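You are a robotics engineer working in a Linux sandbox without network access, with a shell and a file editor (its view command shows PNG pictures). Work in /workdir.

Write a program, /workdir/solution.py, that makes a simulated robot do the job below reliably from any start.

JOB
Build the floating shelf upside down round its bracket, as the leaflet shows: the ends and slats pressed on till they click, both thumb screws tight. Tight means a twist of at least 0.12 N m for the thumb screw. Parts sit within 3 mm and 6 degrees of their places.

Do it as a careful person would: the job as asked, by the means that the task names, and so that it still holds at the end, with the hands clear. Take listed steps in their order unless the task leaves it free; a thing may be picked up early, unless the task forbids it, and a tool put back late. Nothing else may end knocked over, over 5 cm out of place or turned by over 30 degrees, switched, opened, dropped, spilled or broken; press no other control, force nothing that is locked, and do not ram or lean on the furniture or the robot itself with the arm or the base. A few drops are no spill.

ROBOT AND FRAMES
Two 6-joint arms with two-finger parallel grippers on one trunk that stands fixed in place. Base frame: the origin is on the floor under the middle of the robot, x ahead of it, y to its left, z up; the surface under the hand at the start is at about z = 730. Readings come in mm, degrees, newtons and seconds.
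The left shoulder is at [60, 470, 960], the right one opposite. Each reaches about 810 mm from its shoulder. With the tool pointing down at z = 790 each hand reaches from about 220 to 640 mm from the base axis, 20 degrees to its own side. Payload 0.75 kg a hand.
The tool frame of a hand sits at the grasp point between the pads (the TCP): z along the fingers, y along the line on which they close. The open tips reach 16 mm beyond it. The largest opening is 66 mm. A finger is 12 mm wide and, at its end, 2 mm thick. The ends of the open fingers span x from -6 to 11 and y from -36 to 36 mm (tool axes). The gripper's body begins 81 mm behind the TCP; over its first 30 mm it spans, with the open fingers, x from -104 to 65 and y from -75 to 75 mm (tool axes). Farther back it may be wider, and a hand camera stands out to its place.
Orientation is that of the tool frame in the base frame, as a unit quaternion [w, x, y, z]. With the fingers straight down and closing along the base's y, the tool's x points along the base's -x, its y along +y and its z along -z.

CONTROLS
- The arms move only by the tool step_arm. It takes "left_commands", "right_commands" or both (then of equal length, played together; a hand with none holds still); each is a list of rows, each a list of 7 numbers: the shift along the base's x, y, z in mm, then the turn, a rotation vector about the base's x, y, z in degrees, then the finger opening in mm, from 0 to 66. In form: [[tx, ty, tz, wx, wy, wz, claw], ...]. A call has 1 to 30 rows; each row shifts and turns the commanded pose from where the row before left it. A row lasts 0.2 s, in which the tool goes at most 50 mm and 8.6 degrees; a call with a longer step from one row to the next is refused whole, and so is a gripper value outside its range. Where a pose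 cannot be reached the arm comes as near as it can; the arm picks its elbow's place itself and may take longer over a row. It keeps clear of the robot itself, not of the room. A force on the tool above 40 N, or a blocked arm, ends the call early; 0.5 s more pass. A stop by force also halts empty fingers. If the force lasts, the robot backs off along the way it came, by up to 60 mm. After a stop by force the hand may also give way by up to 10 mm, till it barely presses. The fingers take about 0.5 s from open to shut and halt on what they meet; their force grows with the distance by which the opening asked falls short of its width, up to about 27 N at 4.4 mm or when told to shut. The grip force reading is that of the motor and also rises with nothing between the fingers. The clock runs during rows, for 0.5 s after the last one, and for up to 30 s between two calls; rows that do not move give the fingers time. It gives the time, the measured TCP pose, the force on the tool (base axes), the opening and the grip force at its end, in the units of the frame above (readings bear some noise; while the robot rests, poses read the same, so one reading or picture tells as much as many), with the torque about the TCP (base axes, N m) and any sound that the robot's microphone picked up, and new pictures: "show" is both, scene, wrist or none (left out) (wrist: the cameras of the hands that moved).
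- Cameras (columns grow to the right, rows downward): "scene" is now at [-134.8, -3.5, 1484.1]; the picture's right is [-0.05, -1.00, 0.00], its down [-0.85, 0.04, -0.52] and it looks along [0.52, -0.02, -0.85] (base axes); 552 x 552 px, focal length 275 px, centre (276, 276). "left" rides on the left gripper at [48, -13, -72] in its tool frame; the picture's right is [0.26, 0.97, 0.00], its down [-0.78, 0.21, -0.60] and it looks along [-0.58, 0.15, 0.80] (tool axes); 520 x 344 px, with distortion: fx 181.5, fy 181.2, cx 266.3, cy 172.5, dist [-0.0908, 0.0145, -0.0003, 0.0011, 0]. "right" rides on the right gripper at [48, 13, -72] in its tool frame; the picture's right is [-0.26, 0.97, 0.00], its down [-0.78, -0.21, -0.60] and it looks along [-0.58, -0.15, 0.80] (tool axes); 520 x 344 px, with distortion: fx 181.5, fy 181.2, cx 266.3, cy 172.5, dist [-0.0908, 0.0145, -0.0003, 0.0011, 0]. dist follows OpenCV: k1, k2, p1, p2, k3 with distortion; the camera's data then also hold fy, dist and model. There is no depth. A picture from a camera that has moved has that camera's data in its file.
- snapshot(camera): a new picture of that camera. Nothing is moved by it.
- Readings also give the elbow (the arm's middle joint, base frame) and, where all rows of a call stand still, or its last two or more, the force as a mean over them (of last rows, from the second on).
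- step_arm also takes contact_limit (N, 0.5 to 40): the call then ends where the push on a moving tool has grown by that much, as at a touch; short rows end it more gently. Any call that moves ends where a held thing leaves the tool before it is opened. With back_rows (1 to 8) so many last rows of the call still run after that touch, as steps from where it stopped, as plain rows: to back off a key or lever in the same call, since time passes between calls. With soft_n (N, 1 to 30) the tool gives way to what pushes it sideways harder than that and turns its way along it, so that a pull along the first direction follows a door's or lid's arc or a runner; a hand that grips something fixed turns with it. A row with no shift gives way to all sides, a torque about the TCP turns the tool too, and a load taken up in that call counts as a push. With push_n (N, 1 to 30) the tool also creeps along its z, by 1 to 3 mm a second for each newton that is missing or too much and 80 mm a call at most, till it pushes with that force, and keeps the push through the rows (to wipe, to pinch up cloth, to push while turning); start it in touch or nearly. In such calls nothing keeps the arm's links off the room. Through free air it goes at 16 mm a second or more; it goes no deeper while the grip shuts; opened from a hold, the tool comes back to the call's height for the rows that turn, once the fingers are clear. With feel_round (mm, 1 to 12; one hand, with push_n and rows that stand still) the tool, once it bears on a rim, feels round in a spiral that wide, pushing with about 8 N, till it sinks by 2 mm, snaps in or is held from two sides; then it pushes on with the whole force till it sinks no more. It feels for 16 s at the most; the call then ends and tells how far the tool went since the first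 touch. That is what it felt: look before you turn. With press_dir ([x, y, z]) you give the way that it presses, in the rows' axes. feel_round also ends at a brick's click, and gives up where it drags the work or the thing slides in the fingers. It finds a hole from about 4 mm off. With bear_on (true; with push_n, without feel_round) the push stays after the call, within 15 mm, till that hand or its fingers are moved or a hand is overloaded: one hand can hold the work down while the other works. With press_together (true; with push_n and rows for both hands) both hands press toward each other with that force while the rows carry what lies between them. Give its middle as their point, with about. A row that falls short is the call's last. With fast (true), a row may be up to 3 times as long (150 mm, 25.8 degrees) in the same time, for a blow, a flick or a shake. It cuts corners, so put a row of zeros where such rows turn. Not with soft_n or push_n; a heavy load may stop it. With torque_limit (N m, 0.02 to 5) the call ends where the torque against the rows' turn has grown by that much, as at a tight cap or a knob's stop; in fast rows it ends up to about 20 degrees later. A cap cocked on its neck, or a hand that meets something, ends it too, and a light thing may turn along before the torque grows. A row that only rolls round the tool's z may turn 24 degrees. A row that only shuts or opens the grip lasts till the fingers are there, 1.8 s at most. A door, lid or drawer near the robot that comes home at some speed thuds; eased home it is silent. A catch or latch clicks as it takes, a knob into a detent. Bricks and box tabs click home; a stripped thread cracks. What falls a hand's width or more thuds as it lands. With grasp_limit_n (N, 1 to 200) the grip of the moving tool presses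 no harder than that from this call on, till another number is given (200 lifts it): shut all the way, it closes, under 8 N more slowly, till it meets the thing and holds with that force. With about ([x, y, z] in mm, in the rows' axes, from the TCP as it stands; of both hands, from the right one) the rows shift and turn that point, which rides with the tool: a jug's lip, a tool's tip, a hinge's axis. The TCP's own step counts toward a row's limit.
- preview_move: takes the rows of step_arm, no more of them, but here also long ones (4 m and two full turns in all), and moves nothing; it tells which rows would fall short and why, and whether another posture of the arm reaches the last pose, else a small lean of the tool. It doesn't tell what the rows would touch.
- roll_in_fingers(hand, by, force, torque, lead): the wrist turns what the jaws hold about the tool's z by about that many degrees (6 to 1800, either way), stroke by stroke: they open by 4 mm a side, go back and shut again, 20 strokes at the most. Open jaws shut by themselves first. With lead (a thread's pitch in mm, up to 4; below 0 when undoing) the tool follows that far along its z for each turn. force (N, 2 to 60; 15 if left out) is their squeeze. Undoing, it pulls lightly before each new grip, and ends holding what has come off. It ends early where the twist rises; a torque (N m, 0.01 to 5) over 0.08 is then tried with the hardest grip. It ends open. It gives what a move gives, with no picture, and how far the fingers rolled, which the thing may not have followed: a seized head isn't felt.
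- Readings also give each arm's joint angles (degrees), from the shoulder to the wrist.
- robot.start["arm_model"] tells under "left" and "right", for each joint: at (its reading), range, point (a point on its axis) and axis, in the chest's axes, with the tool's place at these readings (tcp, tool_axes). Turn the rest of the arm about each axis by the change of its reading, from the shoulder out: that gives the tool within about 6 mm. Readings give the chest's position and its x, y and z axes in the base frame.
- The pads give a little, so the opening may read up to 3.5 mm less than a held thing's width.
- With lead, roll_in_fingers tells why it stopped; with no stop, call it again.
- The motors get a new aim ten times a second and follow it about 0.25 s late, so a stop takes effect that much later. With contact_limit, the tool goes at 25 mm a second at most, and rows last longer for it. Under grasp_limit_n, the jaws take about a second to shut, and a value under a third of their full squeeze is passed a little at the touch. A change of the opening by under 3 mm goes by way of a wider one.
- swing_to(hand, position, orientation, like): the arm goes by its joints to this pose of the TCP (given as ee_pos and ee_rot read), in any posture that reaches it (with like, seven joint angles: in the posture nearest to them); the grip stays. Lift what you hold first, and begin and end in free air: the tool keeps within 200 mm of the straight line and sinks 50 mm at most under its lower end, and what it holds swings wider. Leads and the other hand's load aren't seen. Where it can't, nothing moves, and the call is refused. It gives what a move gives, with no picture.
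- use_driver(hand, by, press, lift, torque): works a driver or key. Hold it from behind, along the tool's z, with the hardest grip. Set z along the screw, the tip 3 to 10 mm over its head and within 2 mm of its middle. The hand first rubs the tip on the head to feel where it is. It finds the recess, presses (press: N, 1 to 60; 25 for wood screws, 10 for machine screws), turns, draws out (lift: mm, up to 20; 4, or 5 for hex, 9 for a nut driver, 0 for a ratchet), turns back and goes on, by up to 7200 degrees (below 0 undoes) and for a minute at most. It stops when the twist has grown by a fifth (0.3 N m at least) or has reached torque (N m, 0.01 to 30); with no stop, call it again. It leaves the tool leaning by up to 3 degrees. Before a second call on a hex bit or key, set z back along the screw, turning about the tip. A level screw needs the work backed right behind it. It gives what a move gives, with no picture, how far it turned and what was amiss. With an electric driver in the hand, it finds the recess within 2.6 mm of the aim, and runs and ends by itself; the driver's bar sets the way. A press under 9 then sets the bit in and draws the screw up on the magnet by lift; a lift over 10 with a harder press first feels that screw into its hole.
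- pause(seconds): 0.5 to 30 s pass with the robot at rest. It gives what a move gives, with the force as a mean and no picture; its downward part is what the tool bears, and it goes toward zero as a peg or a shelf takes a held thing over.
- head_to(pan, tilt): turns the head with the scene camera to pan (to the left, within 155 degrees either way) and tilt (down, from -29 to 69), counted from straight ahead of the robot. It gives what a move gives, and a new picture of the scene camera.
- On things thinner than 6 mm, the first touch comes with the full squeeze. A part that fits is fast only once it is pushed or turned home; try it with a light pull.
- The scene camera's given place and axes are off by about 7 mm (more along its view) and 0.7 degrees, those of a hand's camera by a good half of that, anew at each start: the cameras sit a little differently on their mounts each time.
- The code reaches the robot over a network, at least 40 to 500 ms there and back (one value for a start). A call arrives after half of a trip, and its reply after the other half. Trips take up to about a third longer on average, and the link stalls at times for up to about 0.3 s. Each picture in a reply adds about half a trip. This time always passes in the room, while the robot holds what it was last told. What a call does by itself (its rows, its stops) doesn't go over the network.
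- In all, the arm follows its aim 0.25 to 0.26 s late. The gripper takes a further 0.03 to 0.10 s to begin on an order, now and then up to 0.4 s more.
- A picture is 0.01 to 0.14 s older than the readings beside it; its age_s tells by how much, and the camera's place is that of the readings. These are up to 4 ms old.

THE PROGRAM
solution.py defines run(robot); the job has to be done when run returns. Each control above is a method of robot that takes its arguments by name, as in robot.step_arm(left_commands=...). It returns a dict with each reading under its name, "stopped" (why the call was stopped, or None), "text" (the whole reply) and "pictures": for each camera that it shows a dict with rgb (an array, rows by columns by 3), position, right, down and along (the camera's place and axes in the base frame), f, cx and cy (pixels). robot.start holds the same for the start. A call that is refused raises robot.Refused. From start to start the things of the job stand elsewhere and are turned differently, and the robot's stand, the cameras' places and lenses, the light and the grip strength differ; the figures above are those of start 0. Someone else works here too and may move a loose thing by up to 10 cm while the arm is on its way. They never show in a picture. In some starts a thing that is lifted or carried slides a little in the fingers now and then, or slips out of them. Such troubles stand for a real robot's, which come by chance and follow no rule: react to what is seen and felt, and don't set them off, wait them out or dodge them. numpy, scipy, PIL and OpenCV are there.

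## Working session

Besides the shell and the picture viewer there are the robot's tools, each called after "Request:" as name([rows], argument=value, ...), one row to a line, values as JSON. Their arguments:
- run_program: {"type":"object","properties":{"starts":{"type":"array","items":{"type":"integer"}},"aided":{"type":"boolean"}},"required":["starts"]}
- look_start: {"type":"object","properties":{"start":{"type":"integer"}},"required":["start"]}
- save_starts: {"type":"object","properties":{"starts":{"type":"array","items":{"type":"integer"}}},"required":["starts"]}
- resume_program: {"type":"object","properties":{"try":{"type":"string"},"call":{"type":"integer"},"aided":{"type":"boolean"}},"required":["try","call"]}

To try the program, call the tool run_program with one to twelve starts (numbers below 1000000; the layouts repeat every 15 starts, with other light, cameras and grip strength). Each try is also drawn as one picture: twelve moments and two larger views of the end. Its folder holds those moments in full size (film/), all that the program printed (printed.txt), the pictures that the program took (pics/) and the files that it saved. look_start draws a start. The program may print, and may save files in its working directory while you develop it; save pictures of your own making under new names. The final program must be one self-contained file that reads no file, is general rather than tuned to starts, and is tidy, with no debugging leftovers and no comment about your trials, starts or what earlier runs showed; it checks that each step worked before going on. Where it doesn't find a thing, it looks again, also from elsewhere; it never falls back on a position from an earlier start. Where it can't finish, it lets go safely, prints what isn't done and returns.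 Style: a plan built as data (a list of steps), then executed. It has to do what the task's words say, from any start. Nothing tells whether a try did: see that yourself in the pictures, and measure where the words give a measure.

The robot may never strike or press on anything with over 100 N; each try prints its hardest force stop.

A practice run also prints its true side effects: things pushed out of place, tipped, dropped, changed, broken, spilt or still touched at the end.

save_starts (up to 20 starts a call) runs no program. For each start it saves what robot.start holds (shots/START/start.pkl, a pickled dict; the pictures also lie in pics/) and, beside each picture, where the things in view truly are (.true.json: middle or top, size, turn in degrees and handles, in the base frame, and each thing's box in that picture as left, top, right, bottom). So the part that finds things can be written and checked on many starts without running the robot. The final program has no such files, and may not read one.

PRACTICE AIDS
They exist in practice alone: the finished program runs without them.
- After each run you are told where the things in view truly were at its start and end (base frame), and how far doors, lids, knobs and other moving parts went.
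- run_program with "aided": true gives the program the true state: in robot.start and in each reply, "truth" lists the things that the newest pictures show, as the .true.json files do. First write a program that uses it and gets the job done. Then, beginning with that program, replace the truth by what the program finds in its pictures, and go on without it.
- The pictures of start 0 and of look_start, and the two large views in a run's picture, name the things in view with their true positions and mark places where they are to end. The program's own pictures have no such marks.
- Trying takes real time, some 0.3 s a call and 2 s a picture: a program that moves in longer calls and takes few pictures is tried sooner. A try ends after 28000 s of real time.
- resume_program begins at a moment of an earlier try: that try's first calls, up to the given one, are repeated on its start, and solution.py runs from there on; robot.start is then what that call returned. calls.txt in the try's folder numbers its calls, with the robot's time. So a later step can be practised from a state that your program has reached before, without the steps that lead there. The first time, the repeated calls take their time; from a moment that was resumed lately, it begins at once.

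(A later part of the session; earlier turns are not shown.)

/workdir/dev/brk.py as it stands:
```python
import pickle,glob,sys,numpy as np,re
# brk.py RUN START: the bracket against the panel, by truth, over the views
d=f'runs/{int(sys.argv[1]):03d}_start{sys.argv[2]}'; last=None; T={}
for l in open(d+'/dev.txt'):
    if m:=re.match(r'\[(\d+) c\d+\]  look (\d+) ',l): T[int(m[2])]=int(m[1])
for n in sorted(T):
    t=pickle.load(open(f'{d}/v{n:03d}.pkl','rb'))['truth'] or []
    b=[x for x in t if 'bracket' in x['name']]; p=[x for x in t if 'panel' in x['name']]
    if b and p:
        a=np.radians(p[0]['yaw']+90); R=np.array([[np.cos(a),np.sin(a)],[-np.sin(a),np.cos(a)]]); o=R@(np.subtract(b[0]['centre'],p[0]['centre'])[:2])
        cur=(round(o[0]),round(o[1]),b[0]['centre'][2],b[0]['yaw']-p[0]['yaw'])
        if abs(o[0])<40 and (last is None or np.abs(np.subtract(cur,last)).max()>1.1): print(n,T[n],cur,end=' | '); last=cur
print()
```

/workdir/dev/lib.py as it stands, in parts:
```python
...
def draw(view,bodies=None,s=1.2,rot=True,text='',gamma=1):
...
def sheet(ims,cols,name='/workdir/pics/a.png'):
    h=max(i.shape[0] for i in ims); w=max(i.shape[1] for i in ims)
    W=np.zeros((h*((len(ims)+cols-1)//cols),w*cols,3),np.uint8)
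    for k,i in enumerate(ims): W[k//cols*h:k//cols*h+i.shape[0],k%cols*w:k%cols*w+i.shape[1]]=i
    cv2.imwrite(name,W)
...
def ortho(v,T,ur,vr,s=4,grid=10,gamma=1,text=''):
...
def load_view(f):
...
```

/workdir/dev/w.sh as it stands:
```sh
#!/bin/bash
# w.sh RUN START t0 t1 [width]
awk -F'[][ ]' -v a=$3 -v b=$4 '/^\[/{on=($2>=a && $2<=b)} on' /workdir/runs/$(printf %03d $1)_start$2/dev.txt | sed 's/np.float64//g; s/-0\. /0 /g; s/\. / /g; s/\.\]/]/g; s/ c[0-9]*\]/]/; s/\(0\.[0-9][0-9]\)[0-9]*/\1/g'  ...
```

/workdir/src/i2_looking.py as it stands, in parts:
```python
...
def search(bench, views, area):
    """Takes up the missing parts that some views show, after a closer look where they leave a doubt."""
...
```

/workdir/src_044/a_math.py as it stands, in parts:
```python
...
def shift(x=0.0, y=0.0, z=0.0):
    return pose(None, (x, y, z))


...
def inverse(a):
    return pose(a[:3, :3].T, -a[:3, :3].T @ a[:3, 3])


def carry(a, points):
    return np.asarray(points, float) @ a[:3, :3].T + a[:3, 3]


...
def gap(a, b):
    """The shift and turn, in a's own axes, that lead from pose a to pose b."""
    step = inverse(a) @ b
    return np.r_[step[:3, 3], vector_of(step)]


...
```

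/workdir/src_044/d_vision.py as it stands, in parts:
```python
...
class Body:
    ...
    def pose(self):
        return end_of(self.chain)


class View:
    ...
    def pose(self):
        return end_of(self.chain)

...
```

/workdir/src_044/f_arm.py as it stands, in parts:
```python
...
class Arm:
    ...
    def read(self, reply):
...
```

```bash
cd /workdir; dev/w.sh 45 2002 715 735 220; echo ...; dev/w.sh 45 2002 1010 1300 220
```

```text
[715]  look 127 r 0.2s [0 -0.1 -0.3 -0.1 0.1 -0] P0.72/215 B0.60/166 panel:0.72/215[0.5 0 0 0 0 -0.2] E[10.9 3.4 0] t0.0/0 bracket:0.83/108[-0.1 0 0 0 0.1 0] E[9.2 4.3 0.6] t2.0/2
[715] slide -17 [-17.76 0.75 1.81 0.29 2.01 0.44] b(471,-71,766)y-91t2 p(495,-72,763)y-91t0
[717]  look 128 r 0.3s [-0.1 0 0.3 0 0.1 -0] P0.44/216 B0.59/175 panel:0.44/216[-0.4 0 0 0 0 0] E[9.5 3.4 0] t0.0/0 bracket:0.79/114[0 0 0.1 -0.1 -0.1 0.1] E[8.5 4.3 -0.1] t2.2/2
[717] slide -9 [-9.11 1.04 1.16 -0.04 2.17 0.23] b(479,-71,766)y-91t2 p(496,-72,763)y-91t0
[719]  look 129 r 0.3s [-0.1 0.1 -0.2 -0.1 0.1 0] P0.60/192 B0.60/181 panel:0.60/192[0.1 0 0 0 0 0.1] E[9.6 3.5 0] t0.0/0 bracket:0.85/112[-0.1 -0.1 -0.2 -0.1 0.3 0] E[9.3 4.3 0.6] t2.6/2
[719] slide -3 [-3.51 0.29 0.83 -0.05 2.6 0.05] b(485,-72,765)y-91t2 p(496,-72,763)y-91t0
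[721]  look 130 r 0.3s [-0.1 0 0 0 0.1 0] P0.70/201 B0.65/182 panel:0.70/201[-0.1 0.1 0 0 0 0.1] E[9.5 3.6 0] t0.0/0 bracket:0.87/102[-0.1 -0.1 -0.2 -0.1 0.2 0] E[8.5 3.6 0.2] t2.9/2
[721] slide 0 [-0.2 -0.39 0.39 -0.1 2.89 -0.12] b(489,-72,765)y-91t2 p(496,-72,763)y-91t0
[722]  bear [-0.2 -0.39] 1.00 [1.8 0.2 -0.2 0.3 0.4 -0.1] b(489,-72,764)y-91t0
[728]  look 131 r 0.3s [0.1 -0.1 -0.6 -0.1 0 0.1] P0.80/160 B0.57/306 panel:0.80/160[0.6 0.5 0 0 0 -0.1] E[10.1 4.1 0] t0.0/0
[728]  look 132 r 0.2s [0 0 0 -0.1 0 0] P0.80/158 B0.57/309 bracket:0.84/228[0.8 0 -0.9 0 1.2 -0.1] E[9.4 4.4 -0.1] t1.2/0
[728] FINAL bracket [0.79 0.02 -0.91 0.03 1.16 -0.11] high 0.18 ((0.84), 228)
[728] STEP set the plain slat on its dowels
[728] LEG plain slat 2.65 right Stop [-6 0 17 178 0 28] [529.77 -69.19 781] 87.20
[731]  look 133 r 0.1s [0.1 0.4 0.3 0 0.1 -0.2] P0.00/0 B0.52/151 plain slat:0.82/109[0 -0.7 0 0 0 0.8] E[1.9 5.7 0] t0.0/0
[735]  look 134 r 0.1s [0 0.3 0.3 0 -0.1 0.2] P0.67/40 B0.43/165 plain slat:0.74/159[-0.1 -0.6 0 0 0 -0.1] E[2 6.4 0] t0.0/0
...
[1014] stroke False 159.47 [0.08 0.09 0.06] 21.20
[1019]  look 183 r 0.4s [-0.5 -0.1 0.2 0 0 0] P0.00/0 B0.79/86 panel:0.00/0[-0.6 1.1 0 0 0 -0] E[8.5 4.9 0] t0.0/0
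[1019]  look 184 r 0.1s [-0.4 -0.2 0.1 0 0 -0.1] P0.00/0 B0.81/90 thumb screw:0.78/49[0 0 0.2 0 0 0] E[5.8 5.4 -0.4] t0.0/0
[1019] depth 14.89 ((0.78), 49) s(655,235,743)y11t42 s(460,-181,788)y169t0 p(494,-72,763)y-91t0
[1019] grip [0.91 0.24 0.32 -0.05 0.06 -0.03]
[1026] stroke False 159.03 [-0.03 0.1 0.07] 21.40
[1031]  look 185 r 0.2s [-0.5 -0.1 0.1 -0.1 0 0] P0.00/0 B0.72/83 panel:0.00/0[-0.2 -0.1 0 0 0 0.1] E[8.4 4.8 0] t0.0/0
[1031]  look 186 r 0.1s [-0.3 -0.2 0.1 0 0 -0] P0.00/0 B0.75/86 thumb screw:0.75/49[0 0 -0.6 0 0 0] E[6.2 5.4 -0] t0.0/0
[1031] depth 15.52 ((0.75), 49) s(655,235,743)y11t42 s(459,-181,787)y-150t0 p(494,-72,763)y-92t0
[1031] grip [1.52 0.6 -0.22 -0.07 0.2 -0.01]
[1037] stroke False 159.22 [0.15 -0.2 0.03] 20.90
[1042]  look 187 r 0.2s [-0.3 -0.2 0 0 0 0] P0.00/0 B0.62/82 panel:0.00/0[-0.8 -0.6 0 0 0 0.1] E[8.5 4.2 0] t0.0/0
[1042]  look 188 r 0.1s [-0.2 -0.1 0.2 0 0 -0] P0.00/0 B0.69/84 thumb screw:0.79/49[0 0 -0.8 0 0 0] E[6 4.8 0.1] t0.0/0
[1042] depth 16.35 ((0.79), 49) s(655,235,743)y11t42 s(458,-181,786)y-109t0 p(493,-72,763)y-92t0
[1042] grip [1.64 -0.46 -0.89 -0.07 -0.02 -0.06]
[1048] stroke False 159.17 [0.21 -0.11 0.02] 20.80
[1054]  look 189 r 0.2s [-0.4 -0.2 -0.3 0 0 0] P0.00/0 B0.65/82 panel:0.00/0[0.2 -0.5 0 0 0 0.2] E[8.5 4.7 0] t0.0/0
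[1054]  look 190 r 0.1s [-0.4 -0.4 0.1 0.1 0 -0.1] P0.00/0 B0.66/82 thumb screw:0.78/49[0 0 -1 0 0 0] E[6 5.1 0.1] t0.0/0
[1054] depth 17.40 ((0.78), 49) s(655,235,743)y11t42 s(458,-182,785)y-69t0 p(493,-73,763)y-92t0
[1058] grip [0.38 -0.48 1.61 0.09 0.34 -0.03]
[1064] stroke False 159.68 [0 0.07 0.03] 21.40
[1069]  look 191 r 0.2s [-0.2 0 0 -0.1 0 0] P0.00/0 B0.80/83 panel:0.00/0[-1.1 0.4 0 0 0 -0.2] E[8.6 4.7 0] t0.0/0
[1069]  look 192 r 0.1s [-0.4 -0.1 0.1 0 0 -0.1] P0.00/0 B0.75/86 thumb screw:0.75/49[0 0 -1.1 0 0 0] E[6.1 4.9 -0] t0.0/0
[1069] depth 18.53 ((0.75), 49) s(655,235,743)y11t42 s(456,-181,784)y-28t0 p(492,-73,763)y-92t0
[1069] grip [1.16 0.4 0.53 0.05 0.34 0]
[1082] stroke False 159.69 [0.01 -0.05 0.07] 21.30
[1087]  look 193 r 0.2s [-0.1 -0.1 -0.1 0 0 -0] P0.00/0 B0.75/78 panel:0.00/0[-0.7 -0.7 0 0 0 0.1] E[9 5.1 0] t0.0/0
[1087]  look 194 r 0.1s [-0.2 -0.1 0 0 0 -0.1] P0.00/0 B0.76/74 thumb screw:0.77/49[0 0 -0.8 0 0 0] E[7.1 5.4 0.2] t0.0/0
[1087] depth 19.32 ((0.76), 49) s(655,235,743)y11t42 s(454,-182,783)y13t0 p(491,-74,763)y-93t0
[1087] grip [1.01 -0.23 -0.18 -0.09 -0.06 -0.08]
[1095]  >> step_arm stopped in row 18 (right hand): the torque grew by the amount asked; the commanded pose is now the measured one
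[1095] stroke True -28.61 [0.05 0.01 -0.24] 21.30
[1098]  look 195 r 0.2s [-0.4 0 0.2 0 0 -0] P0.00/0 B0.79/90 panel:0.00/0[0.3 0.5 0 0 0 0.3] E[8.3 4.6 0] t0.0/0
[1098]  look 196 r 0.1s [-0.2 -0.1 0.1 0 0 -0.1] P0.00/0 B0.78/89 thumb screw:0.76/49[0 0 -0.4 0 0 0] E[6.7 5.7 -0.2] t0.0/0
[1098] depth 19.73 ((0.76), 49) s(655,235,743)y11t42 s(455,-182,783)y-119t0 p(492,-73,763)y-92t0
[1098]  look 197 r 0.2s [-0.1 0 0 0 0 -0] P0.00/0 B0.77/88 panel:0.00/0[-0.2 0 0 0 0 0] E[8.1 4.5 0] t0.0/0
[1098]  look 198 r 0.1s [-0.1 0 0 0 0 -0] P0.00/0 B0.77/89 thumb screw:0.73/49[0 0 0 0 0 0] E[6.5 5.6 -0.2] t0.0/0
[1098] depth 19.75 ((0.73), 49) s(655,235,743)y11t42 s(455,-182,783)y-119t0 p(492,-73,763)y-92t0
[1107] grip [-1.01 -0.18 1.33 0.09 -0.11 -0.13]
[1111] finish 0.27 [-0.16 0.2 0.27] 21.40
[1116] STEP put the left thumb screw in
[1116] LEG thumb screw 30.10 left Stop [-8 0 32 175 0 44] [474.51 43.23 787] -3.40
[1134]  look 199 l 0.1s [-0.1 -0.2 -0.5 0.1 -0.1 -0.1] P0.00/0 B0.22/131 thumb screw:0.85/19[0.9 -1.4 0.5 0 -0.4 -0.1] E[13.8 -0.6 -0.2] t41.2/42
[1136]  look 200 l 0.1s [-0.8 -0.3 -0.4 0 -0.1 -0.1] P0.00/0 B0.18/100 thumb screw:0.71/26[-0.2 0.6 -0.2 -0.2 -0.2 0.1] E[14.1 -1.3 -0.2] t41.1/42
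[1138]  look 201 l 0.1s [-0.4 0 -0.3 0 0 -0] P0.00/0 B0.22/101 thumb screw:0.56/32[-0.2 -0.4 -0.1 -0.1 -0.1 0.1] E[14.4 -0.9 -0.1] t41.0/42
[1138]  look 202 l 0.1s [-0.2 0 0.1 0 0 0] P0.00/0 B0.23/100 thumb screw:0.64/30[0.1 -0.4 0.1 -0.8 -0.5 0.7] E[15.1 0.2 0] t40.4/42
[1147] at thumb screw [-0.81 -0.45 -1.46 0.17 -0.06 0.01]
[1148] width 21.20 28.80
[1151]  look 203 l 0.1s [-0.5 -0.4 -0.1 0 0 -0] P0.00/0 B0.03/108 thumb screw:0.73/32[0.3 0.1 0 0 0 -0] E[15.3 -0.4 0.6] t39.1/40
[1161]  look 204 r 0.1s [-0.8 0.4 0.2 0.1 -0.1 0.1] P0.77/201 B0.54/346 
[1165]  look 205 r 0.1s [-0.2 -0.5 -0.7 0.3 0.2 0.1] P0.73/110 B0.74/199 
[1169]  look 206 r 0.1s [-0.1 0.2 0.5 -0.3 -0.1 -0] P0.65/103 B0.70/269 
[1169] confirm [0.34 0.36 0.36 0.42 0.4 0.69 0.7 0.69 0.2 0.23 0.19 0.19 0.14]
[1181]  look 207 l 0.3s [0.9 -0.4 1.2 -0.2 0.2 0.2] P0.78/160 B0.49/172 panel:0.78/160[0.4 -1.6 0 0 0 0.1] E[9.8 2.9 0] t0.0/0 thumb screw:0.64/32[2.1 -0.2 -0.6 0.2 0.4 -0.1] E[13.2 3.6 0] t0.6/4
[1183]  look 208 l 0.3s [0.3 0 0 -0.1 0.1 0.1] P0.80/154 B0.54/104 panel:0.80/154[0.3 0.4 0 0 0 -0] E[10.1 3.3 0] t0.0/0 thumb screw:0.67/32[0.1 0 0 -0.1 -0.1 0] E[12.7 3.9 -0.3] t0.2/4
[1185]  look 209 l 0.3s [0.1 0 0.1 0 0.1 0.1] P0.80/139 B0.53/98 panel:0.80/139[0 0 0 0 0 -0.1] E[10.1 3.3 0] t0.0/0 thumb screw:0.59/32[0 0 0 0 -0.1 0] E[13.5 3.3 -0.1] t0.2/4
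[1187] hover [0 0 3] [-0.65 1.27 4.16]
[1189]  bear [0 0] 1.50 [-1 0.7 1.3 0.1 0.3 0.2] t(461,38,804)y-175t4 t(454,-182,783)y-126t0
[1190]  bear [0 0] 1.50 [-0.4 0.6 -1.6 0 0.1 -0.2] t(461,38,801)y-175t4 t(454,-182,783)y-126t0
[1192]  bear [0 0] 1.50 [-0.3 0.8 -1.9 -0.2 0.1 0.1] t(461,38,801)y-175t4 t(454,-182,783)y-126t0
[1194]  bear [0.4 -0.69] 1.50 [-0.2 1.4 -4.8 0 0.1 0.2] t(462,38,798)y-175t4 t(454,-182,783)y-126t0
[1195]  look 210 l 0.2s [-0.2 -0.1 -0.1 0 0.1 0.1] P0.78/113 B0.53/89 thumb screw:0.58/33[-0.1 0.1 0 0.1 0 0] E[13.3 2.9 0] t0.4/4
[1200]  bear (0, 0) 1 [-0.2 0.8 -14.1 -0.1 0 0.1] t(462,37,789)y-177t0 t(454,-182,783)y-126t0
[1204]  look 211 l 0.3s [0.3 -0.2 0.4 0 0.1 -0] P0.83/166 B0.50/150 panel:0.83/166[0.2 -0.7 0 0 0 0.1] E[10.4 3.6 0] t0.0/0
[1204]  look 212 l 0.2s [0.2 0 -0.2 0 0.1 -0] P0.82/165 B0.51/151 thumb screw:0.97/34[0 0 3.9 -0.2 -0.1 0] E[12.8 4.6 1.4] t0.2/0
[1204] FINAL thumb screw [-0.04 0 3.91 -0.19 -0.13 0] high 3.95 ((0.97), 34)
[1204] STEP tighten the left thumb screw
[1221]  look 213 l 0.3s [0.6 -1 -0.1 0.2 0.1 0.2] P0.85/60 B0.50/257 panel:0.85/60[-0.6 -1.4 0 0 0 0] E[9.7 2.4 0] t0.0/0
[1221]  look 214 l 0.1s [0.1 -0.2 0 0.1 0 0.1] P0.87/61 B0.53/255 thumb screw:0.71/40[0 0 -0.3 0 0 0] E[12.3 3.1 1.2] t0.0/0
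[1221] depth 12.35 ((0.70), 40) s(462,37,789)y-177t0 s(454,-182,783)y-126t0 p(490,-74,763)y-92t0
[1225]  look 215 l 0.2s [-0.2 -0.1 0 0.1 0 0.1] P0.85/68 B0.64/231 panel:0.85/68[0.4 -0.2 0 0 0 -0.1] E[10.1 2.2 0] t0.0/0
[1225]  look 216 l 0.2s [-0.1 -0.2 0.7 0.1 0 0.1] P0.64/67 B0.75/234 thumb screw:0.64/48[0 0 -0.5 0 0 0] E[13.9 3.4 0.6] t0.0/0
[1225] depth 12.87 ((0.64), 48) s(462,37,789)y-177t0 s(454,-182,783)y-126t0 p(490,-74,763)y-92t0
[1231] grip [0.52 0.52 1.45 0.1 0.13 -0.14]
[1236] stroke False 159.53 [0.07 -0.08 0.04] 21.40
[1241]  look 217 l 0.2s [0.2 -0.5 0 0.3 0.1 0.1] P0.84/67 B0.58/231 panel:0.84/67[1.2 0 0 0 0 0.2] E[10.3 2.3 0] t0.0/0
[1241]  look 218 l 0.2s [0.1 -0.2 0.2 0.1 0 0] P0.86/67 B0.61/230 thumb screw:0.66/49[0 0 -0.6 0 0 0] E[12.9 2.3 1] t0.0/0
[1241] depth 13.46 ((0.66), 49) s(464,38,788)y-137t0 s(454,-182,783)y-126t0 p(491,-74,763)y-93t0
[1245] grip [0.94 0.78 -1.37 0.04 -0.03 -0.18]
[1250] stroke False 158.93 [0.1 0.07 0.01] 20.70
[1255]  look 219 l 0.3s [0.5 -0.6 -0.1 0.3 0.1 0] P0.85/66 B0.60/220 panel:0.85/66[0.3 -0.3 0 0 0 -0] E[10.4 1.9 0] t0.0/0
[1255]  look 220 l 0.2s [0.2 -0.1 -0.1 0.1 0 0.1] P0.90/67 B0.63/220 thumb screw:0.68/49[0 0 -1.1 0 0 0] E[13.4 2.1 0.9] t0.0/0
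[1255] depth 14.57 ((0.67), 49) s(464,38,787)y-96t0 s(454,-182,783)y-127t0 p(491,-74,763)y-93t0
[1259] grip [0.62 1.23 1.04 -0.08 -0.21 -0.25]
[1264]  >> step_arm heard: pop
[1264] stroke False 159.31 [0.23 0.09 0.04] 21.60
[1269]  look 221 l 0.3s [0.1 -0.3 0.3 0.3 0 0.1] P0.85/67 B0.57/223 panel:0.85/67[0.9 0.8 0 0 0 -0.1] E[10.1 1.7 0] t0.0/0
[1269]  look 222 l 0.2s [0.1 -0.1 0.4 0.1 0 0.1] P0.91/66 B0.64/221 thumb screw:0.66/49[0 0 -0.8 0 0 0] E[12.8 3.2 -0.9] t0.0/0
[1269] depth 15.36 ((0.66), 49) s(466,38,788)y-55t0 s(454,-181,784)y-127t0 p(492,-73,763)y-93t0
[1277] grip [0.81 -0.3 -1.63 -0.04 0.28 0.07]
[1282] stroke False 159.34 [-0.25 -0.16 0.04] 21.00
[1287]  look 223 l 0.3s [0 -0.4 0.2 0.3 0.1 0.1] P0.84/66 B0.59/213 panel:0.84/66[1.2 0 0 0 0 0.2] E[11 1.9 0] t0.0/0
[1287]  look 224 l 0.2s [0 -0.1 0.1 0.2 0.1 0] P0.83/65 B0.62/212 thumb screw:0.65/51[0 0 -1 0 0 0] E[12.9 2.4 -0.8] t0.0/0
[1287] depth 16.33 ((0.64), 51) s(467,39,787)y-14t0 s(454,-181,784)y-127t0 p(492,-73,763)y-93t0
[1287] grip [-0.24 0.57 1.84 -0.15 -0.05 -0.04]
[1293] stroke False 159.32 [0.31 -0.06 0.08] 20.90
[1298]  look 225 l 0.2s [0.1 -0.5 0.3 0.1 0.1 0.1] P0.90/66 B0.58/245 panel:0.90/66[1 -0.9 0 0 0 0.5] E[10.4 1.1 0] t0.0/0
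[1298]  look 226 l 0.1s [-0.1 -0.3 -0.1 0.1 0 -0] P0.79/66 B0.61/246 thumb screw:0.08/50[0 0 1 0 0 0] E[11.4 -13 -1.8] t0.0/12
[1298] depth 15.33 ((0.08), 50) s(469,53,789)y55t11 s(296,185,755)y109t11 p(493,-73,763)y-94t0
```

```bash
cd /workdir; grep -n "pop" runs/043_start43/dev.txt; python dev/brk.py 43 43; ls pics | head -50; ls
```

```text
548:[1953 c979]  >> step_arm heard: pop | stopped in row 2 (right hand): the held thing left the tool; the commanded pose is now the measured one
126 833 (-31, 0, 765.0, 1.0) | 127 836 (-24, 1, 765.0, 1.0) | 128 840 (-17, 1, 765.0, 1.0) | 129 843 (-10, 0, 765.0, 1.0) | 132 850 (-8, 0, 765.0, 1.0) | 133 857 (-6, 0, 764.0, 1.0) | 253 1935 (-13, 0, 764.0, -3.0) | 258 1974 (-24, 1, 762.0, 0.0) | 
a.png
all.png
b.png
dev
pics
runs
shots
solution.py
src
src_038
src_040
src_041
src_043b
src_044
src_old1
start0
```

```bash
cd /workdir; ls dev; ls shots | head -30; cat shots/0/pics/*scene*.true.json 2>/dev/null | head -60 || ls shots/0
```

```text
base0.py
br.py
brk.py
build.py
bush.py
common.py
conf.py
det.py
det2.py
dry.py
ed.py
fing0.py
fing1.py
fing2.py
geo0.py
geo1.py
geo2.py
geo3.py
heldstat.py
hooks.py
id0.py
id1.py
k_a.pkl
k_b.pkl
kin0.py
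kin1.py
kin2.py
kin3.py
kn.py
lay.py
lib.py
mem.py
mon.sh
mont.py
mounts.pkl
ov0.py
p004.pkl
pan.py
q.py
scr.py
show0.py
slat2.py
st.py
step.sh
sum.py
t.py
tum.py
tum2.py
v.sh
w.sh
x1.py
x10.py
x11.py
x12.py
x13.py
x14.py
x15.py
x16.py
x17.py
x18.py
x19.py
x2.py
x20.py
x21.py
x22.py
x23.py
x3.py
x4.py
x5.py
x6.py
x7.py
x8.py
x9.py
zs.py
0
1
10
11
12
13
14
2
3
4
5
6
7
8
9
{"time_s": 0.0, "things": [{"name": "notched rib", "centre": [412.0, 195.0, 757.0], "size": [12.0, 96.0, 37.0], "yaw": -92.0, "tilt": 0, "foot_top_z": [739.0, 776.0], "box": [199, 233, 209, 264]}, {"name": "notched rib", "centre": [304.0, 247.0, 757.0], "size": [12.0, 96.0, 37.0], "yaw": -4.0, "tilt": 0, "foot_top_z": [739.0, 776.0], "box": [166, 273, 201, 283]}, {"name": "notched rib", "centre": [352.0, 295.0, 757.0], "size": [12.0, 96.0, 37.0], "yaw": -175.0, "tilt": 0, "foot_top_z": [739.0, 776.0], "box": [152, 259, 187, 271]}, {"name": "long spar", "centre": [425.0, 165.0, 755.0], "size": [300.0, 12.0, 32.0], "yaw": 0.0, "tilt": 0, "foot_top_z": [739.0, 771.0], "box": [208, 209, 219, 288]}, {"name": "wall bracket", "centre": [323.0, -50.0, 754.0], "size": [304.0, 100.0, 31.0], "yaw": -90.0, "tilt": 0, "foot_top_z": [739.0, 770.0], "box": [231, 254, 333, 288]}, {"name": "shelf end piece", "centre": [459.0, 255.0, 758.0], "size": [14.0, 111.0, 38.0], "yaw": 96.0, "tilt": 0, "foot_top_z": [739.0, 776.0], "box": [184, 222, 191, 255]}, {"name": "shelf end piece", "centre": [465.0, 295.0, 758.0], "size": [14.0, 111.0, 38.0], "yaw": -88.0, "tilt": 0, "foot_top_z": [739.0, 776.0], "box": [170, 221, 181, 254]}, {"name": "plain slat", "centre": [425.0, -388.0, 754.0], "size": [340.0, 55.0, 6.0], "yaw": 0.0, "tilt": 0, "foot_top_z": [751.0, 757.0], "box": [362, 203, 404, 286]}, {"name": "drilled slat", "centre":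 [425.0, -298.0, 754.0], "size": [340.0, 55.0, 6.0], "yaw": 0.0, "tilt": 0, "foot_top_z": [751.0, 757.0], "box": [337, 204, 374, 287]}, {"name": "thumb screw", "centre": [436.0, 348.0, 754.0], "size": [23.0, 23.0, 31.0], "yaw": -176.0, "tilt": 0, "foot_top_z": [739.0, 770.0], "box": [153, 239, 161, 248]}, {"name": "thumb screw", "centre": [418.0, -34.0, 754.0], "size": [23.0, 23.0, 31.0], "yaw": -84.0, "tilt": 0, "foot_top_z": [739.0, 770.0], "box": [271, 240, 279, 249]}, {"name": "floating shelf parts board", "centre": [425.0, -50.0, 746.0], "size": [800.0, 350.0, 33.0], "yaw": -90.0, "tilt": 0, "foot_top_z": [730.0, 763.0], "box": [149, 206, 413, 299]}, {"name": "shelf top panel", "centre": [524.0, -50.0, 763.0], "size": [340.0, 120.0, 48.0], "yaw": -90.0, "tilt": 0, "foot_top_z": [739.0, 787.0], "box": [228, 201, 329, 239]}]}
```

```bash
cd /workdir; cat dev/lib.py; cat dev/st.py; cat src/b_shapes.py
```

```text
import glob,pickle,sys,time,os
for _f in sorted(glob.glob('/workdir/src/*.py')): exec(compile(open(_f).read(),_f,'exec'))
np.set_printoptions(precision=2,suppress=True,linewidth=190)
def camT(pic):
    u,_,v=np.linalg.svd(np.stack([pic['right'],pic['down'],pic['along']],1)); return pose(u@v,pic['position'])
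def readT(st,h):
    q=st[h+'_ee_rot']; return pose(Rotation.from_quat([*q[1:],q[0]]).as_matrix(),st[h+'_ee_pos'])
def draw(view,bodies=None,s=1.2,rot=True,text='',gamma=1):
    im=cv2.resize(np.ascontiguousarray(view.rgb[...,::-1]),None,fx=s,fy=s,interpolation=cv2.INTER_CUBIC)
    if gamma!=1: im=(255*(im/255.)**gamma).astype(np.uint8)
    for m in gather([view],bodies,2,3 if s>1.5 else 4):
        hit=(m.strength*np.exp(-.5*(m.offsets/.9)**4)).max(1)
        for p,h in zip(m.pixels,hit): cv2.circle(im,tuple(np.int32(((p+.5)*s-.5)*16)),12,(0,255,0) if h>.3 else (255,0,255),-1,cv2.LINE_AA,4)
    if rot and view.rgb.shape[0]!=view.rgb.shape[1]: im=np.ascontiguousarray(im[::-1,::-1])
    cv2.putText(im,str(text),(4,14),0,.5,(0,255,255),1)
    return im
def sheet(ims,cols,name='/workdir/pics/a.png'):
    h=max(i.shape[0] for i in ims); w=max(i.shape[1] for i in ims)
    W=np.zeros((h*((len(ims)+cols-1)//cols),w*cols,3),np.uint8)
    for k,i in enumerate(ims): W[k//cols*h:k//cols*h+i.shape[0],k%cols*w:k%cols*w+i.shape[1]]=i
    cv2.imwrite(name,W)
def survey(s): return [e for e in pickle.load(open(glob.glob(f'/workdir/runs/00[67]_start{s}/log.pkl')[0],'rb')) if 'pic' in e]
def truths(L):
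    th={}
    for e in L:
        for x in e['truth'] or []: th[(x['name'],tuple(x['centre']))]=x
    return list(th.values())
def true_bodies(th):
    B=[]
    for x in th:
        c=x['centre']; n=x['name']; z=x['foot_top_z'][0]; k=None
        if x['tilt']: continue
        if 'rib' in n: k='RIB',shift(c[0],c[1],z)@turn(Z,x['yaw']+90)
        if 'spar' in n: k='SPAR',shift(c[0],c[1],z)@turn(Z,x['yaw'])
        if 'end piece' in n: k='END',shift(c[0],c[1],z)@turn(Z,x['yaw']+90)
        if 'slat' in n: k=('DRILLED' if 'drill' in n and 'DRILLED' in globals() else 'SLAT'),shift(c[0],c[1],z)@turn(Z,x['yaw'])
        if 'panel' in n: k='PANEL',shift(c[0],c[1],z)@turn(Z,x['yaw']+90)
        if 'board' in n: k='BOARD',shift(c[0],c[1],739)@turn(Z,x['yaw']+90)
        if 'bracket' in n and 'BRACKET' in globals(): k='BRACKET',shift(c[0],c[1],z)@turn(Z,x['yaw']+90)
        if 'screw' in n and 'SCREW' in globals(): k='SCREW',shift(c[0],c[1],z)
        if k: b=Body(globals()[k[0]],[Link(k[1])]); b.name=k[0]; B.append(b)
    return B
MOUNTS=pickle.load(open('/workdir/dev/mounts.pkl','rb'))
def hand_view(e,s,B,mount=None):
    h=e['cam']; t=Link(readT(e['state'],h)); w=e['state'][h+'_gripper_width']
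    v=View(e['pic'],[t,mount or Link(MOUNTS[s,h])],B+[Body(FINGER,[t,Link(finger_pose(sd,w))],1.0) for sd in (-1,1)]); v.tool=t; v.read=t.value; v.h=h; v.q=np.delete(e['state'][h+'_joint angles'],2); return v
def ortho(v,T,ur,vr,s=4,grid=10,gamma=1,text=''):
    U,W=np.meshgrid(np.arange(ur[0],ur[1],1/s),np.arange(vr[1],vr[0],-1/s)); P=carry(inverse(v.pose)@T,np.stack([U,W,0*U],-1))
    uv=v.project(P).astype(np.float32); uv[P[...,2]<10]=-9
    im=cv2.remap(np.ascontiguousarray(v.rgb[...,::-1]),uv,None,cv2.INTER_CUBIC); im=(255*(im/255.)**gamma).astype(np.uint8)
    for u in range(int(np.ceil(ur[0]/grid))*grid,int(ur[1]),grid):
        x=int(round((u-ur[0])*s)); im[::3,x]=(255,0,0) ; 
        if u%(2*grid)==0: cv2.putText(im,str(u),(x+1,im.shape[0]-3),0,.35,(0,0,255))
    for w in range(int(np.ceil(vr[0]/grid))*grid+0,int(vr[1]),grid):
        y=min(int(round((vr[1]-w)*s)),im.shape[0]-1); im[y,::3]=(255,0,0)
        if w%(2*grid)==0: cv2.putText(im,str(w),(1,y-1),0,.35,(0,0,255))
    cv2.putText(im,str(text),(30,12),0,.45,(0,255,255))
    return im
def plot(series,w=400,h=260,title='',xr=None,yr=None,lines=True):
    im=np.full((h,w,3),255,np.uint8); X_=np.concatenate([s[0] for s in series]); Y_=np.concatenate([s[1] for s in series])
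    x0,x1=xr or (X_.min(),X_.max()+1e-9); y0,y1=yr or (Y_.min(),Y_.max()+1e-9)
    f=lambda x,y:(int(40+(x-x0)/(x1-x0)*(w-50)),int(h-20-(y-y0)/(y1-y0)*(h-40)))
    for v in np.linspace(y0,y1,5): cv2.line(im,f(x0,v),f(x1,v),(220,220,220)); cv2.putText(im,'%.2f'%v,(0,f(x0,v)[1]+3),0,.35,(0,0,0))
    for v in np.linspace(x0,x1,5): cv2.putText(im,'%.1f'%v,(f(v,y0)[0]-15,h-5),0,.35,(0,0,0))
    for k,s in enumerate(series):
        c=[(255,0,0),(0,0,255),(0,160,0),(200,0,200),(0,160,200),(100,100,100),(200,160,0),(0,0,0)][k%8]; P=[f(x,y) for x,y in zip(*s)]
        for a,b in zip(P,P[1:]):
            if lines: cv2.line(im,a,b,c,1,cv2.LINE_AA)
        for a in P: cv2.circle(im,a,2,c,-1)
    cv2.putText(im,title,(45,12),0,.45,(0,0,0)); return im
SHAPES=dict(block=BLOCK,rib=RIB,spar=SPAR,end=END,drilled=DRILLED,slat=SLAT,plain=SLAT,panel=PANEL,bracket=BRACKET,screw=SCREW,thumb=SCREW)
def say(*a): V and print('   ',*[np.round(x,2) if not isinstance(x,str) else x for x in a])
V='-v' in sys.argv
NOTE=say
def load_view(f):
    d=pickle.load(open(f,'rb')); tool=Link(d['tool']); parts=[]
    class A: link=tool
    for n,P,on in d['parts']:
        p=Part(n,SHAPES[n.split()[0]],P); parts.append(p)
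        if on=='arm': p.put(P,A)
    fingers=[Body(FINGER,[tool,Link(finger_pose(s,d['width']))],1.0) for s in (-1,1)]
    v=View(dict(rgb=d['rgb'],f=d['focal'][0],fy=d['focal'][1],cx=d['centre'][0]+.5,cy=d['centre'][1]+.5,dist=d['dist']),[tool,Link(d['mount'])],[Part('board',STOCKED if d.get('stocked') else BOARD,d['board']),Part('block',BLOCK,d.get('block',d['board']@BLOCK_PLACE))]+parts,fingers)
    v.tool=tool; v.parts=parts; v.held=next((p for p in parts if p.on),None); v.fingers=fingers; v.d=d
    return v
def zoom(v,box,s=4,bodies=None,text=''):
    im=draw(v,bodies,s=s,rot=False)[box[1]*s:box[3]*s,box[0]*s:box[2]*s]; im=np.ascontiguousarray(im[::-1,::-1]); cv2.putText(im,str(text),(4,14),0,.5,(0,255,255),1); return im

def bare_bench(board,panel):
    b=Bench.__new__(Bench); b.random=np.random.default_rng(0); b.kit=[Part(n,s) for n,s,c in KIT for _ in range(c)]; b.board=Part('board',BOARD); b.panel=b.kit[0]; b.board.put(board); b.block=Part('block',BLOCK); b.block.put(board@BLOCK_PLACE); b.panel.put(panel); b.searches=0; return b
__name__='x'
exec(open('/workdir/dev/dry.py').read())
def state(run,s,n):
    "the bench as the program knew it after look n"
    d=f'/workdir/runs/{run:03d}_start{s}'; b=fake(s%15); seen=set()
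    D=pickle.load(open(f'{d}/v{n:03d}.pkl','rb'))
    for k in range(n,0,-1):
        e=pickle.load(open(f'{d}/v{k:03d}.pkl','rb'))
        if e['hand'] not in seen: seen.add(e['hand']); a=getattr(b,e['hand']); a.errors=e['errors']; a.mount.value=e['mount']
        if len(seen)==2: break
    for p in b.kit: p.found=False
    b.board.put(D['board']); b.block.put(D.get('block',D['board']@BLOCK_PLACE))
    for nm,P,on in D['parts']:
        p=b.missing(nm)[0]; p.put(P,b.panel if on=='panel' else None)
        if on=='panel':
            st=[t for t in PLAN if t.name==nm and norm((t.seat-p.link.value)[:2,3])<8]
            if st: p.seat=st[0].seat; p.fast=True
    b.target=b.panel.pose
    return b
def why(b,p,top=14):
    s=Stop(b,p,p.pose); G=GRASPS[p.shape]; rows=[]
    print(p.name,'board',carry(inverse(b.board.pose),p.middle).round(),'trunk',carry(inverse(b.trunk),p.middle).round(),round(heading(p.pose)),round(tilt(p.pose)),'down:',(tilt(s.tools)>127).sum(),'reach',np.isfinite(s.costs).sum(1))
    for k in np.nonzero(np.isfinite(s.costs).any(0))[0]:
        t=s.tools[k]; o,r=opening_for(b,t,G[k].width,p,p); pts=carry(t,hand_points(o))
        cl={q.name:q.shape.clearance(carry(inverse(q.pose),pts)).min() for q in b.bodies if q is not p}; cl['table']=pts[:,2].min()-TABLE_Z
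        w=min(cl,key=cl.get); rows.append((min(r,off_trunk(b,t)),k,(G[k].pose@PINCH)[:3,3].round(),t[:3,2].round(2),t[:3,0].round(1),s.costs[:,k].round(1),round(r,1),w,round(off_trunk(b,t),1)))
    for r in sorted(rows,key=lambda r:-r[0])[:top]: print(' ',*r[1:])
# ---------------------------------------------------------------- shapes

EDGE_STEP = 2.0


def corners(box):
    return np.array(list(itertools.product(box[0:2], box[2:4], box[4:6])), float)


def ring(x, y, z, radius, count=16):
    angles = np.arange(count) * 2 * np.pi / count
    return np.c_[x + radius * np.cos(angles), y + radius * np.sin(angles), np.full(count, z)]


def outline(points):
    return list(zip(points, np.roll(points, -1, 0)))


def carve(boxes, cuts):
    """The edges and the filled cells of a union of boxes less some other boxes."""
    every = np.array(list(boxes) + list(cuts), float)
    ticks = [np.unique(every[:, 2 * k:2 * k + 2]) for k in range(3)]
    middles = np.stack(np.meshgrid(*[(t[1:] + t[:-1]) / 2 for t in ticks], indexing="ij"), -1)
    inside = [((middles > box[::2]) & (middles < box[1::2])).all(-1) for box in every]
    filled = np.any(inside[:len(boxes)], 0) & ~np.any(inside[len(boxes):], 0)
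    edges = []
    for k in range(3):
        u, v = [axis for axis in range(3) if axis != k]
        cells = np.pad(np.moveaxis(filled, k, 2), 1).astype(int)
        creased = (cells[1:, 1:] + cells[:-1, 1:] + cells[1:, :-1] + cells[:-1, :-1]) % 2
        changes = np.diff(creased, axis=2)
        for (i, j, first), (_, _, last) in zip(np.argwhere(changes > 0), np.argwhere(changes < 0)):
            ends = np.zeros((2, 3))
            ends[:, u], ends[:, v], ends[:, k] = ticks[u][i], ticks[v][j], ticks[k][[first, last]]
            edges.append(ends)
    solids, left = [], filled.copy()
    while left.any():
        low = np.argwhere(left)[0]
        high = low + 1
        for k in range(3):
            while high[k] < filled.shape[k]:
                wider = high + np.eye(3, dtype=int)[k]
                if not filled[tuple(map(slice, low, wider))].all():
                    break
                high = wider
        left[tuple(map(slice, low, high))] = False
        solids.append([ticks[k][i] for k in range(3) for i in (low[k], high[k])])
    return edges, solids


class Shape:
    """Edges to look for, and convex solids that hide edges and stand in the way.

    Boxes and cuts are (x0, x1, y0, y1, z0, z1), pins (x, y, radius, z0, z1), holes
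    (x, y, z, radius), lines pairs of points and hulls lists of points.
    """

    def __init__(self, boxes=(), cuts=(), pins=(), holes=(), lines=(), hulls=()):
        edges, cells = carve(boxes, cuts) if boxes else ([], [])
        edges += list(lines)
        hulls = [np.array(hull, float) for hull in hulls] + [corners(cell) for cell in cells]
        for x, y, radius, low, high in pins:
            hulls.append(np.r_[ring(x, y, low, radius), ring(x, y, high, radius)])
            edges += outline(ring(x, y, low, radius)) + outline(ring(x, y, high, radius))
        for hole in holes:
            edges += outline(ring(*hole, 12))
        self.pins, self.edges, self.hulls = pins, np.array(edges, float).reshape(-1, 2, 3), hulls
        self.points, self.steps, self.owners = self.sample(self.edges)
        self.corners = np.concatenate(hulls)
        self.low, self.high = self.corners.min(0), self.corners.max(0)
        faces = [np.unique(ConvexHull(hull).equations.round(6), axis=0) for hull in hulls]
        most = max(map(len, faces))
        self.planes = np.array([np.resize(face, (most, 4)) for face in faces], np.float32)

    def surround(self, margin):
        """A box that leaves a margin round the shape."""
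        return Shape([np.c_[self.low - margin, self.high + margin].ravel()])

    @staticmethod
    def sample(edges):
        spans = edges[:, 1] - edges[:, 0]
        counts = np.maximum(1, np.round(norm(spans) / EDGE_STEP)).astype(int)
        which = np.repeat(np.arange(len(edges)), counts)
        place = np.arange(counts.sum()) - np.repeat(np.cumsum(counts) - counts, counts) + 0.5
        steps = (spans / counts[:, None])[which]
        return edges[which, 0] + steps * place[:, None], steps, which

    def marks(self, eye):
        """Points on the edges and on the pins' outlines as seen from eye, their steps and their edges."""
        if not self.pins:
            return self.points, self.steps, self.owners
        sides = []
        for x, y, radius, low, high in self.pins:
            away = eye[:2] - (x, y)
            spread = np.arccos(min(1.0, radius / (norm(away) + 1e-9)))
            for angle in np.arctan2(away[1], away[0]) + np.array([spread, -spread]):
                u, v = x + radius * np.cos(angle), y + radius * np.sin(angle)
                sides.append([(u, v, low), (u, v, high)])
        points, steps, owners = self.sample(np.array(sides))
        return np.r_[self.points, points], np.r_[self.steps, steps], np.r_[self.owners, owners + len(self.edges)]

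    def hides(self, eye, points, grow=-0.1):
        """Whether the shape lies between the eye and each of the points."""
        rays = points - eye + 1e-9
        first, second = (self.low - 2 - eye) / rays, (self.high + 2 - eye) / rays
        result = (np.minimum(first, second).max(1).clip(0) < np.maximum(first, second).min(1).clip(None, 1))
        if result.any():
            normals = self.planes[..., :3]
            start = normals @ eye.astype(np.float32) + self.planes[..., 3] - grow
            rate = np.tensordot(rays[result].astype(np.float32), normals, (1, 2))
            crossing = -start / np.where(rate == 0, 1e-9, rate)
            enter = np.where(rate < 0, crossing, 0).max(2).clip(0)
            leave = np.where(rate >= 0, crossing, 1).min(2).clip(None, 1)
            result[result] = (enter < leave).any(1)
        return result

    def clearance(self, points):
        """A lower bound of each point's distance from the shape, below zero inside it."""
        result = np.maximum(self.low - points, points - self.high).max(1)
        near = result < 25
        if near.any():
            heights = np.tensordot(points[near].astype(np.float32), self.planes[..., :3], (1, 2))
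            result[near] = (heights + self.planes[..., 3]).max(2).min(1)
        return result
```

```bash
cd /workdir; export OMP_NUM_THREADS=1 OPENBLAS_NUM_THREADS=1; cat > dev/y1.py <<'E'
exec(open('/workdir/dev/lib.py').read())
import re
ims=[]
for s in (2002,61,63,69):
    d=f'runs/045_start{s}'; L=open(d+'/dev.txt').read().split('\n')
    i=next(k for k,l in enumerate(L) if 'FINAL bracket' in l); n=int(re.search(r'look (\d+)',L[i-1])[1])
    v=load_view(f'{d}/v{n:03d}.pkl'); P=next(p for p in v.parts if p.name=='panel'); B=next(p for p in v.parts if p.name=='bracket')
    print(s,n,gap(P.pose,B.pose), carry(inverse(P.pose),v.pose[:3,3]))
    ims.append(draw(v,s=1.5,text=s))
    y=110*np.sign(carry(inverse(P.pose),v.pose[:3,3])[1])
    ims.append(ortho(v,P.pose@shift(0,y,33.8),(-75,30),(-35,35),s=7,grid=5,text=s))
sheet(ims,2)
E
timeout 200 python dev/y1.py
```

```text
2002 132 [-7.71  0.02  9.39  0.03  1.16 -0.11] [-37.61   7.11 166.09]
61 128 [-8.99 -0.04  7.46 -0.08  3.41 -0.33] [-42.78 -12.99 166.67]
63 123 [-8.12 -0.02  9.37  0.06  1.67 -0.22] [-40.56  12.57 166.89]
69 139 [-6.39  0.08 10.8  -0.09 -0.84 -0.05] [-61.73  -9.68 149.45]
```

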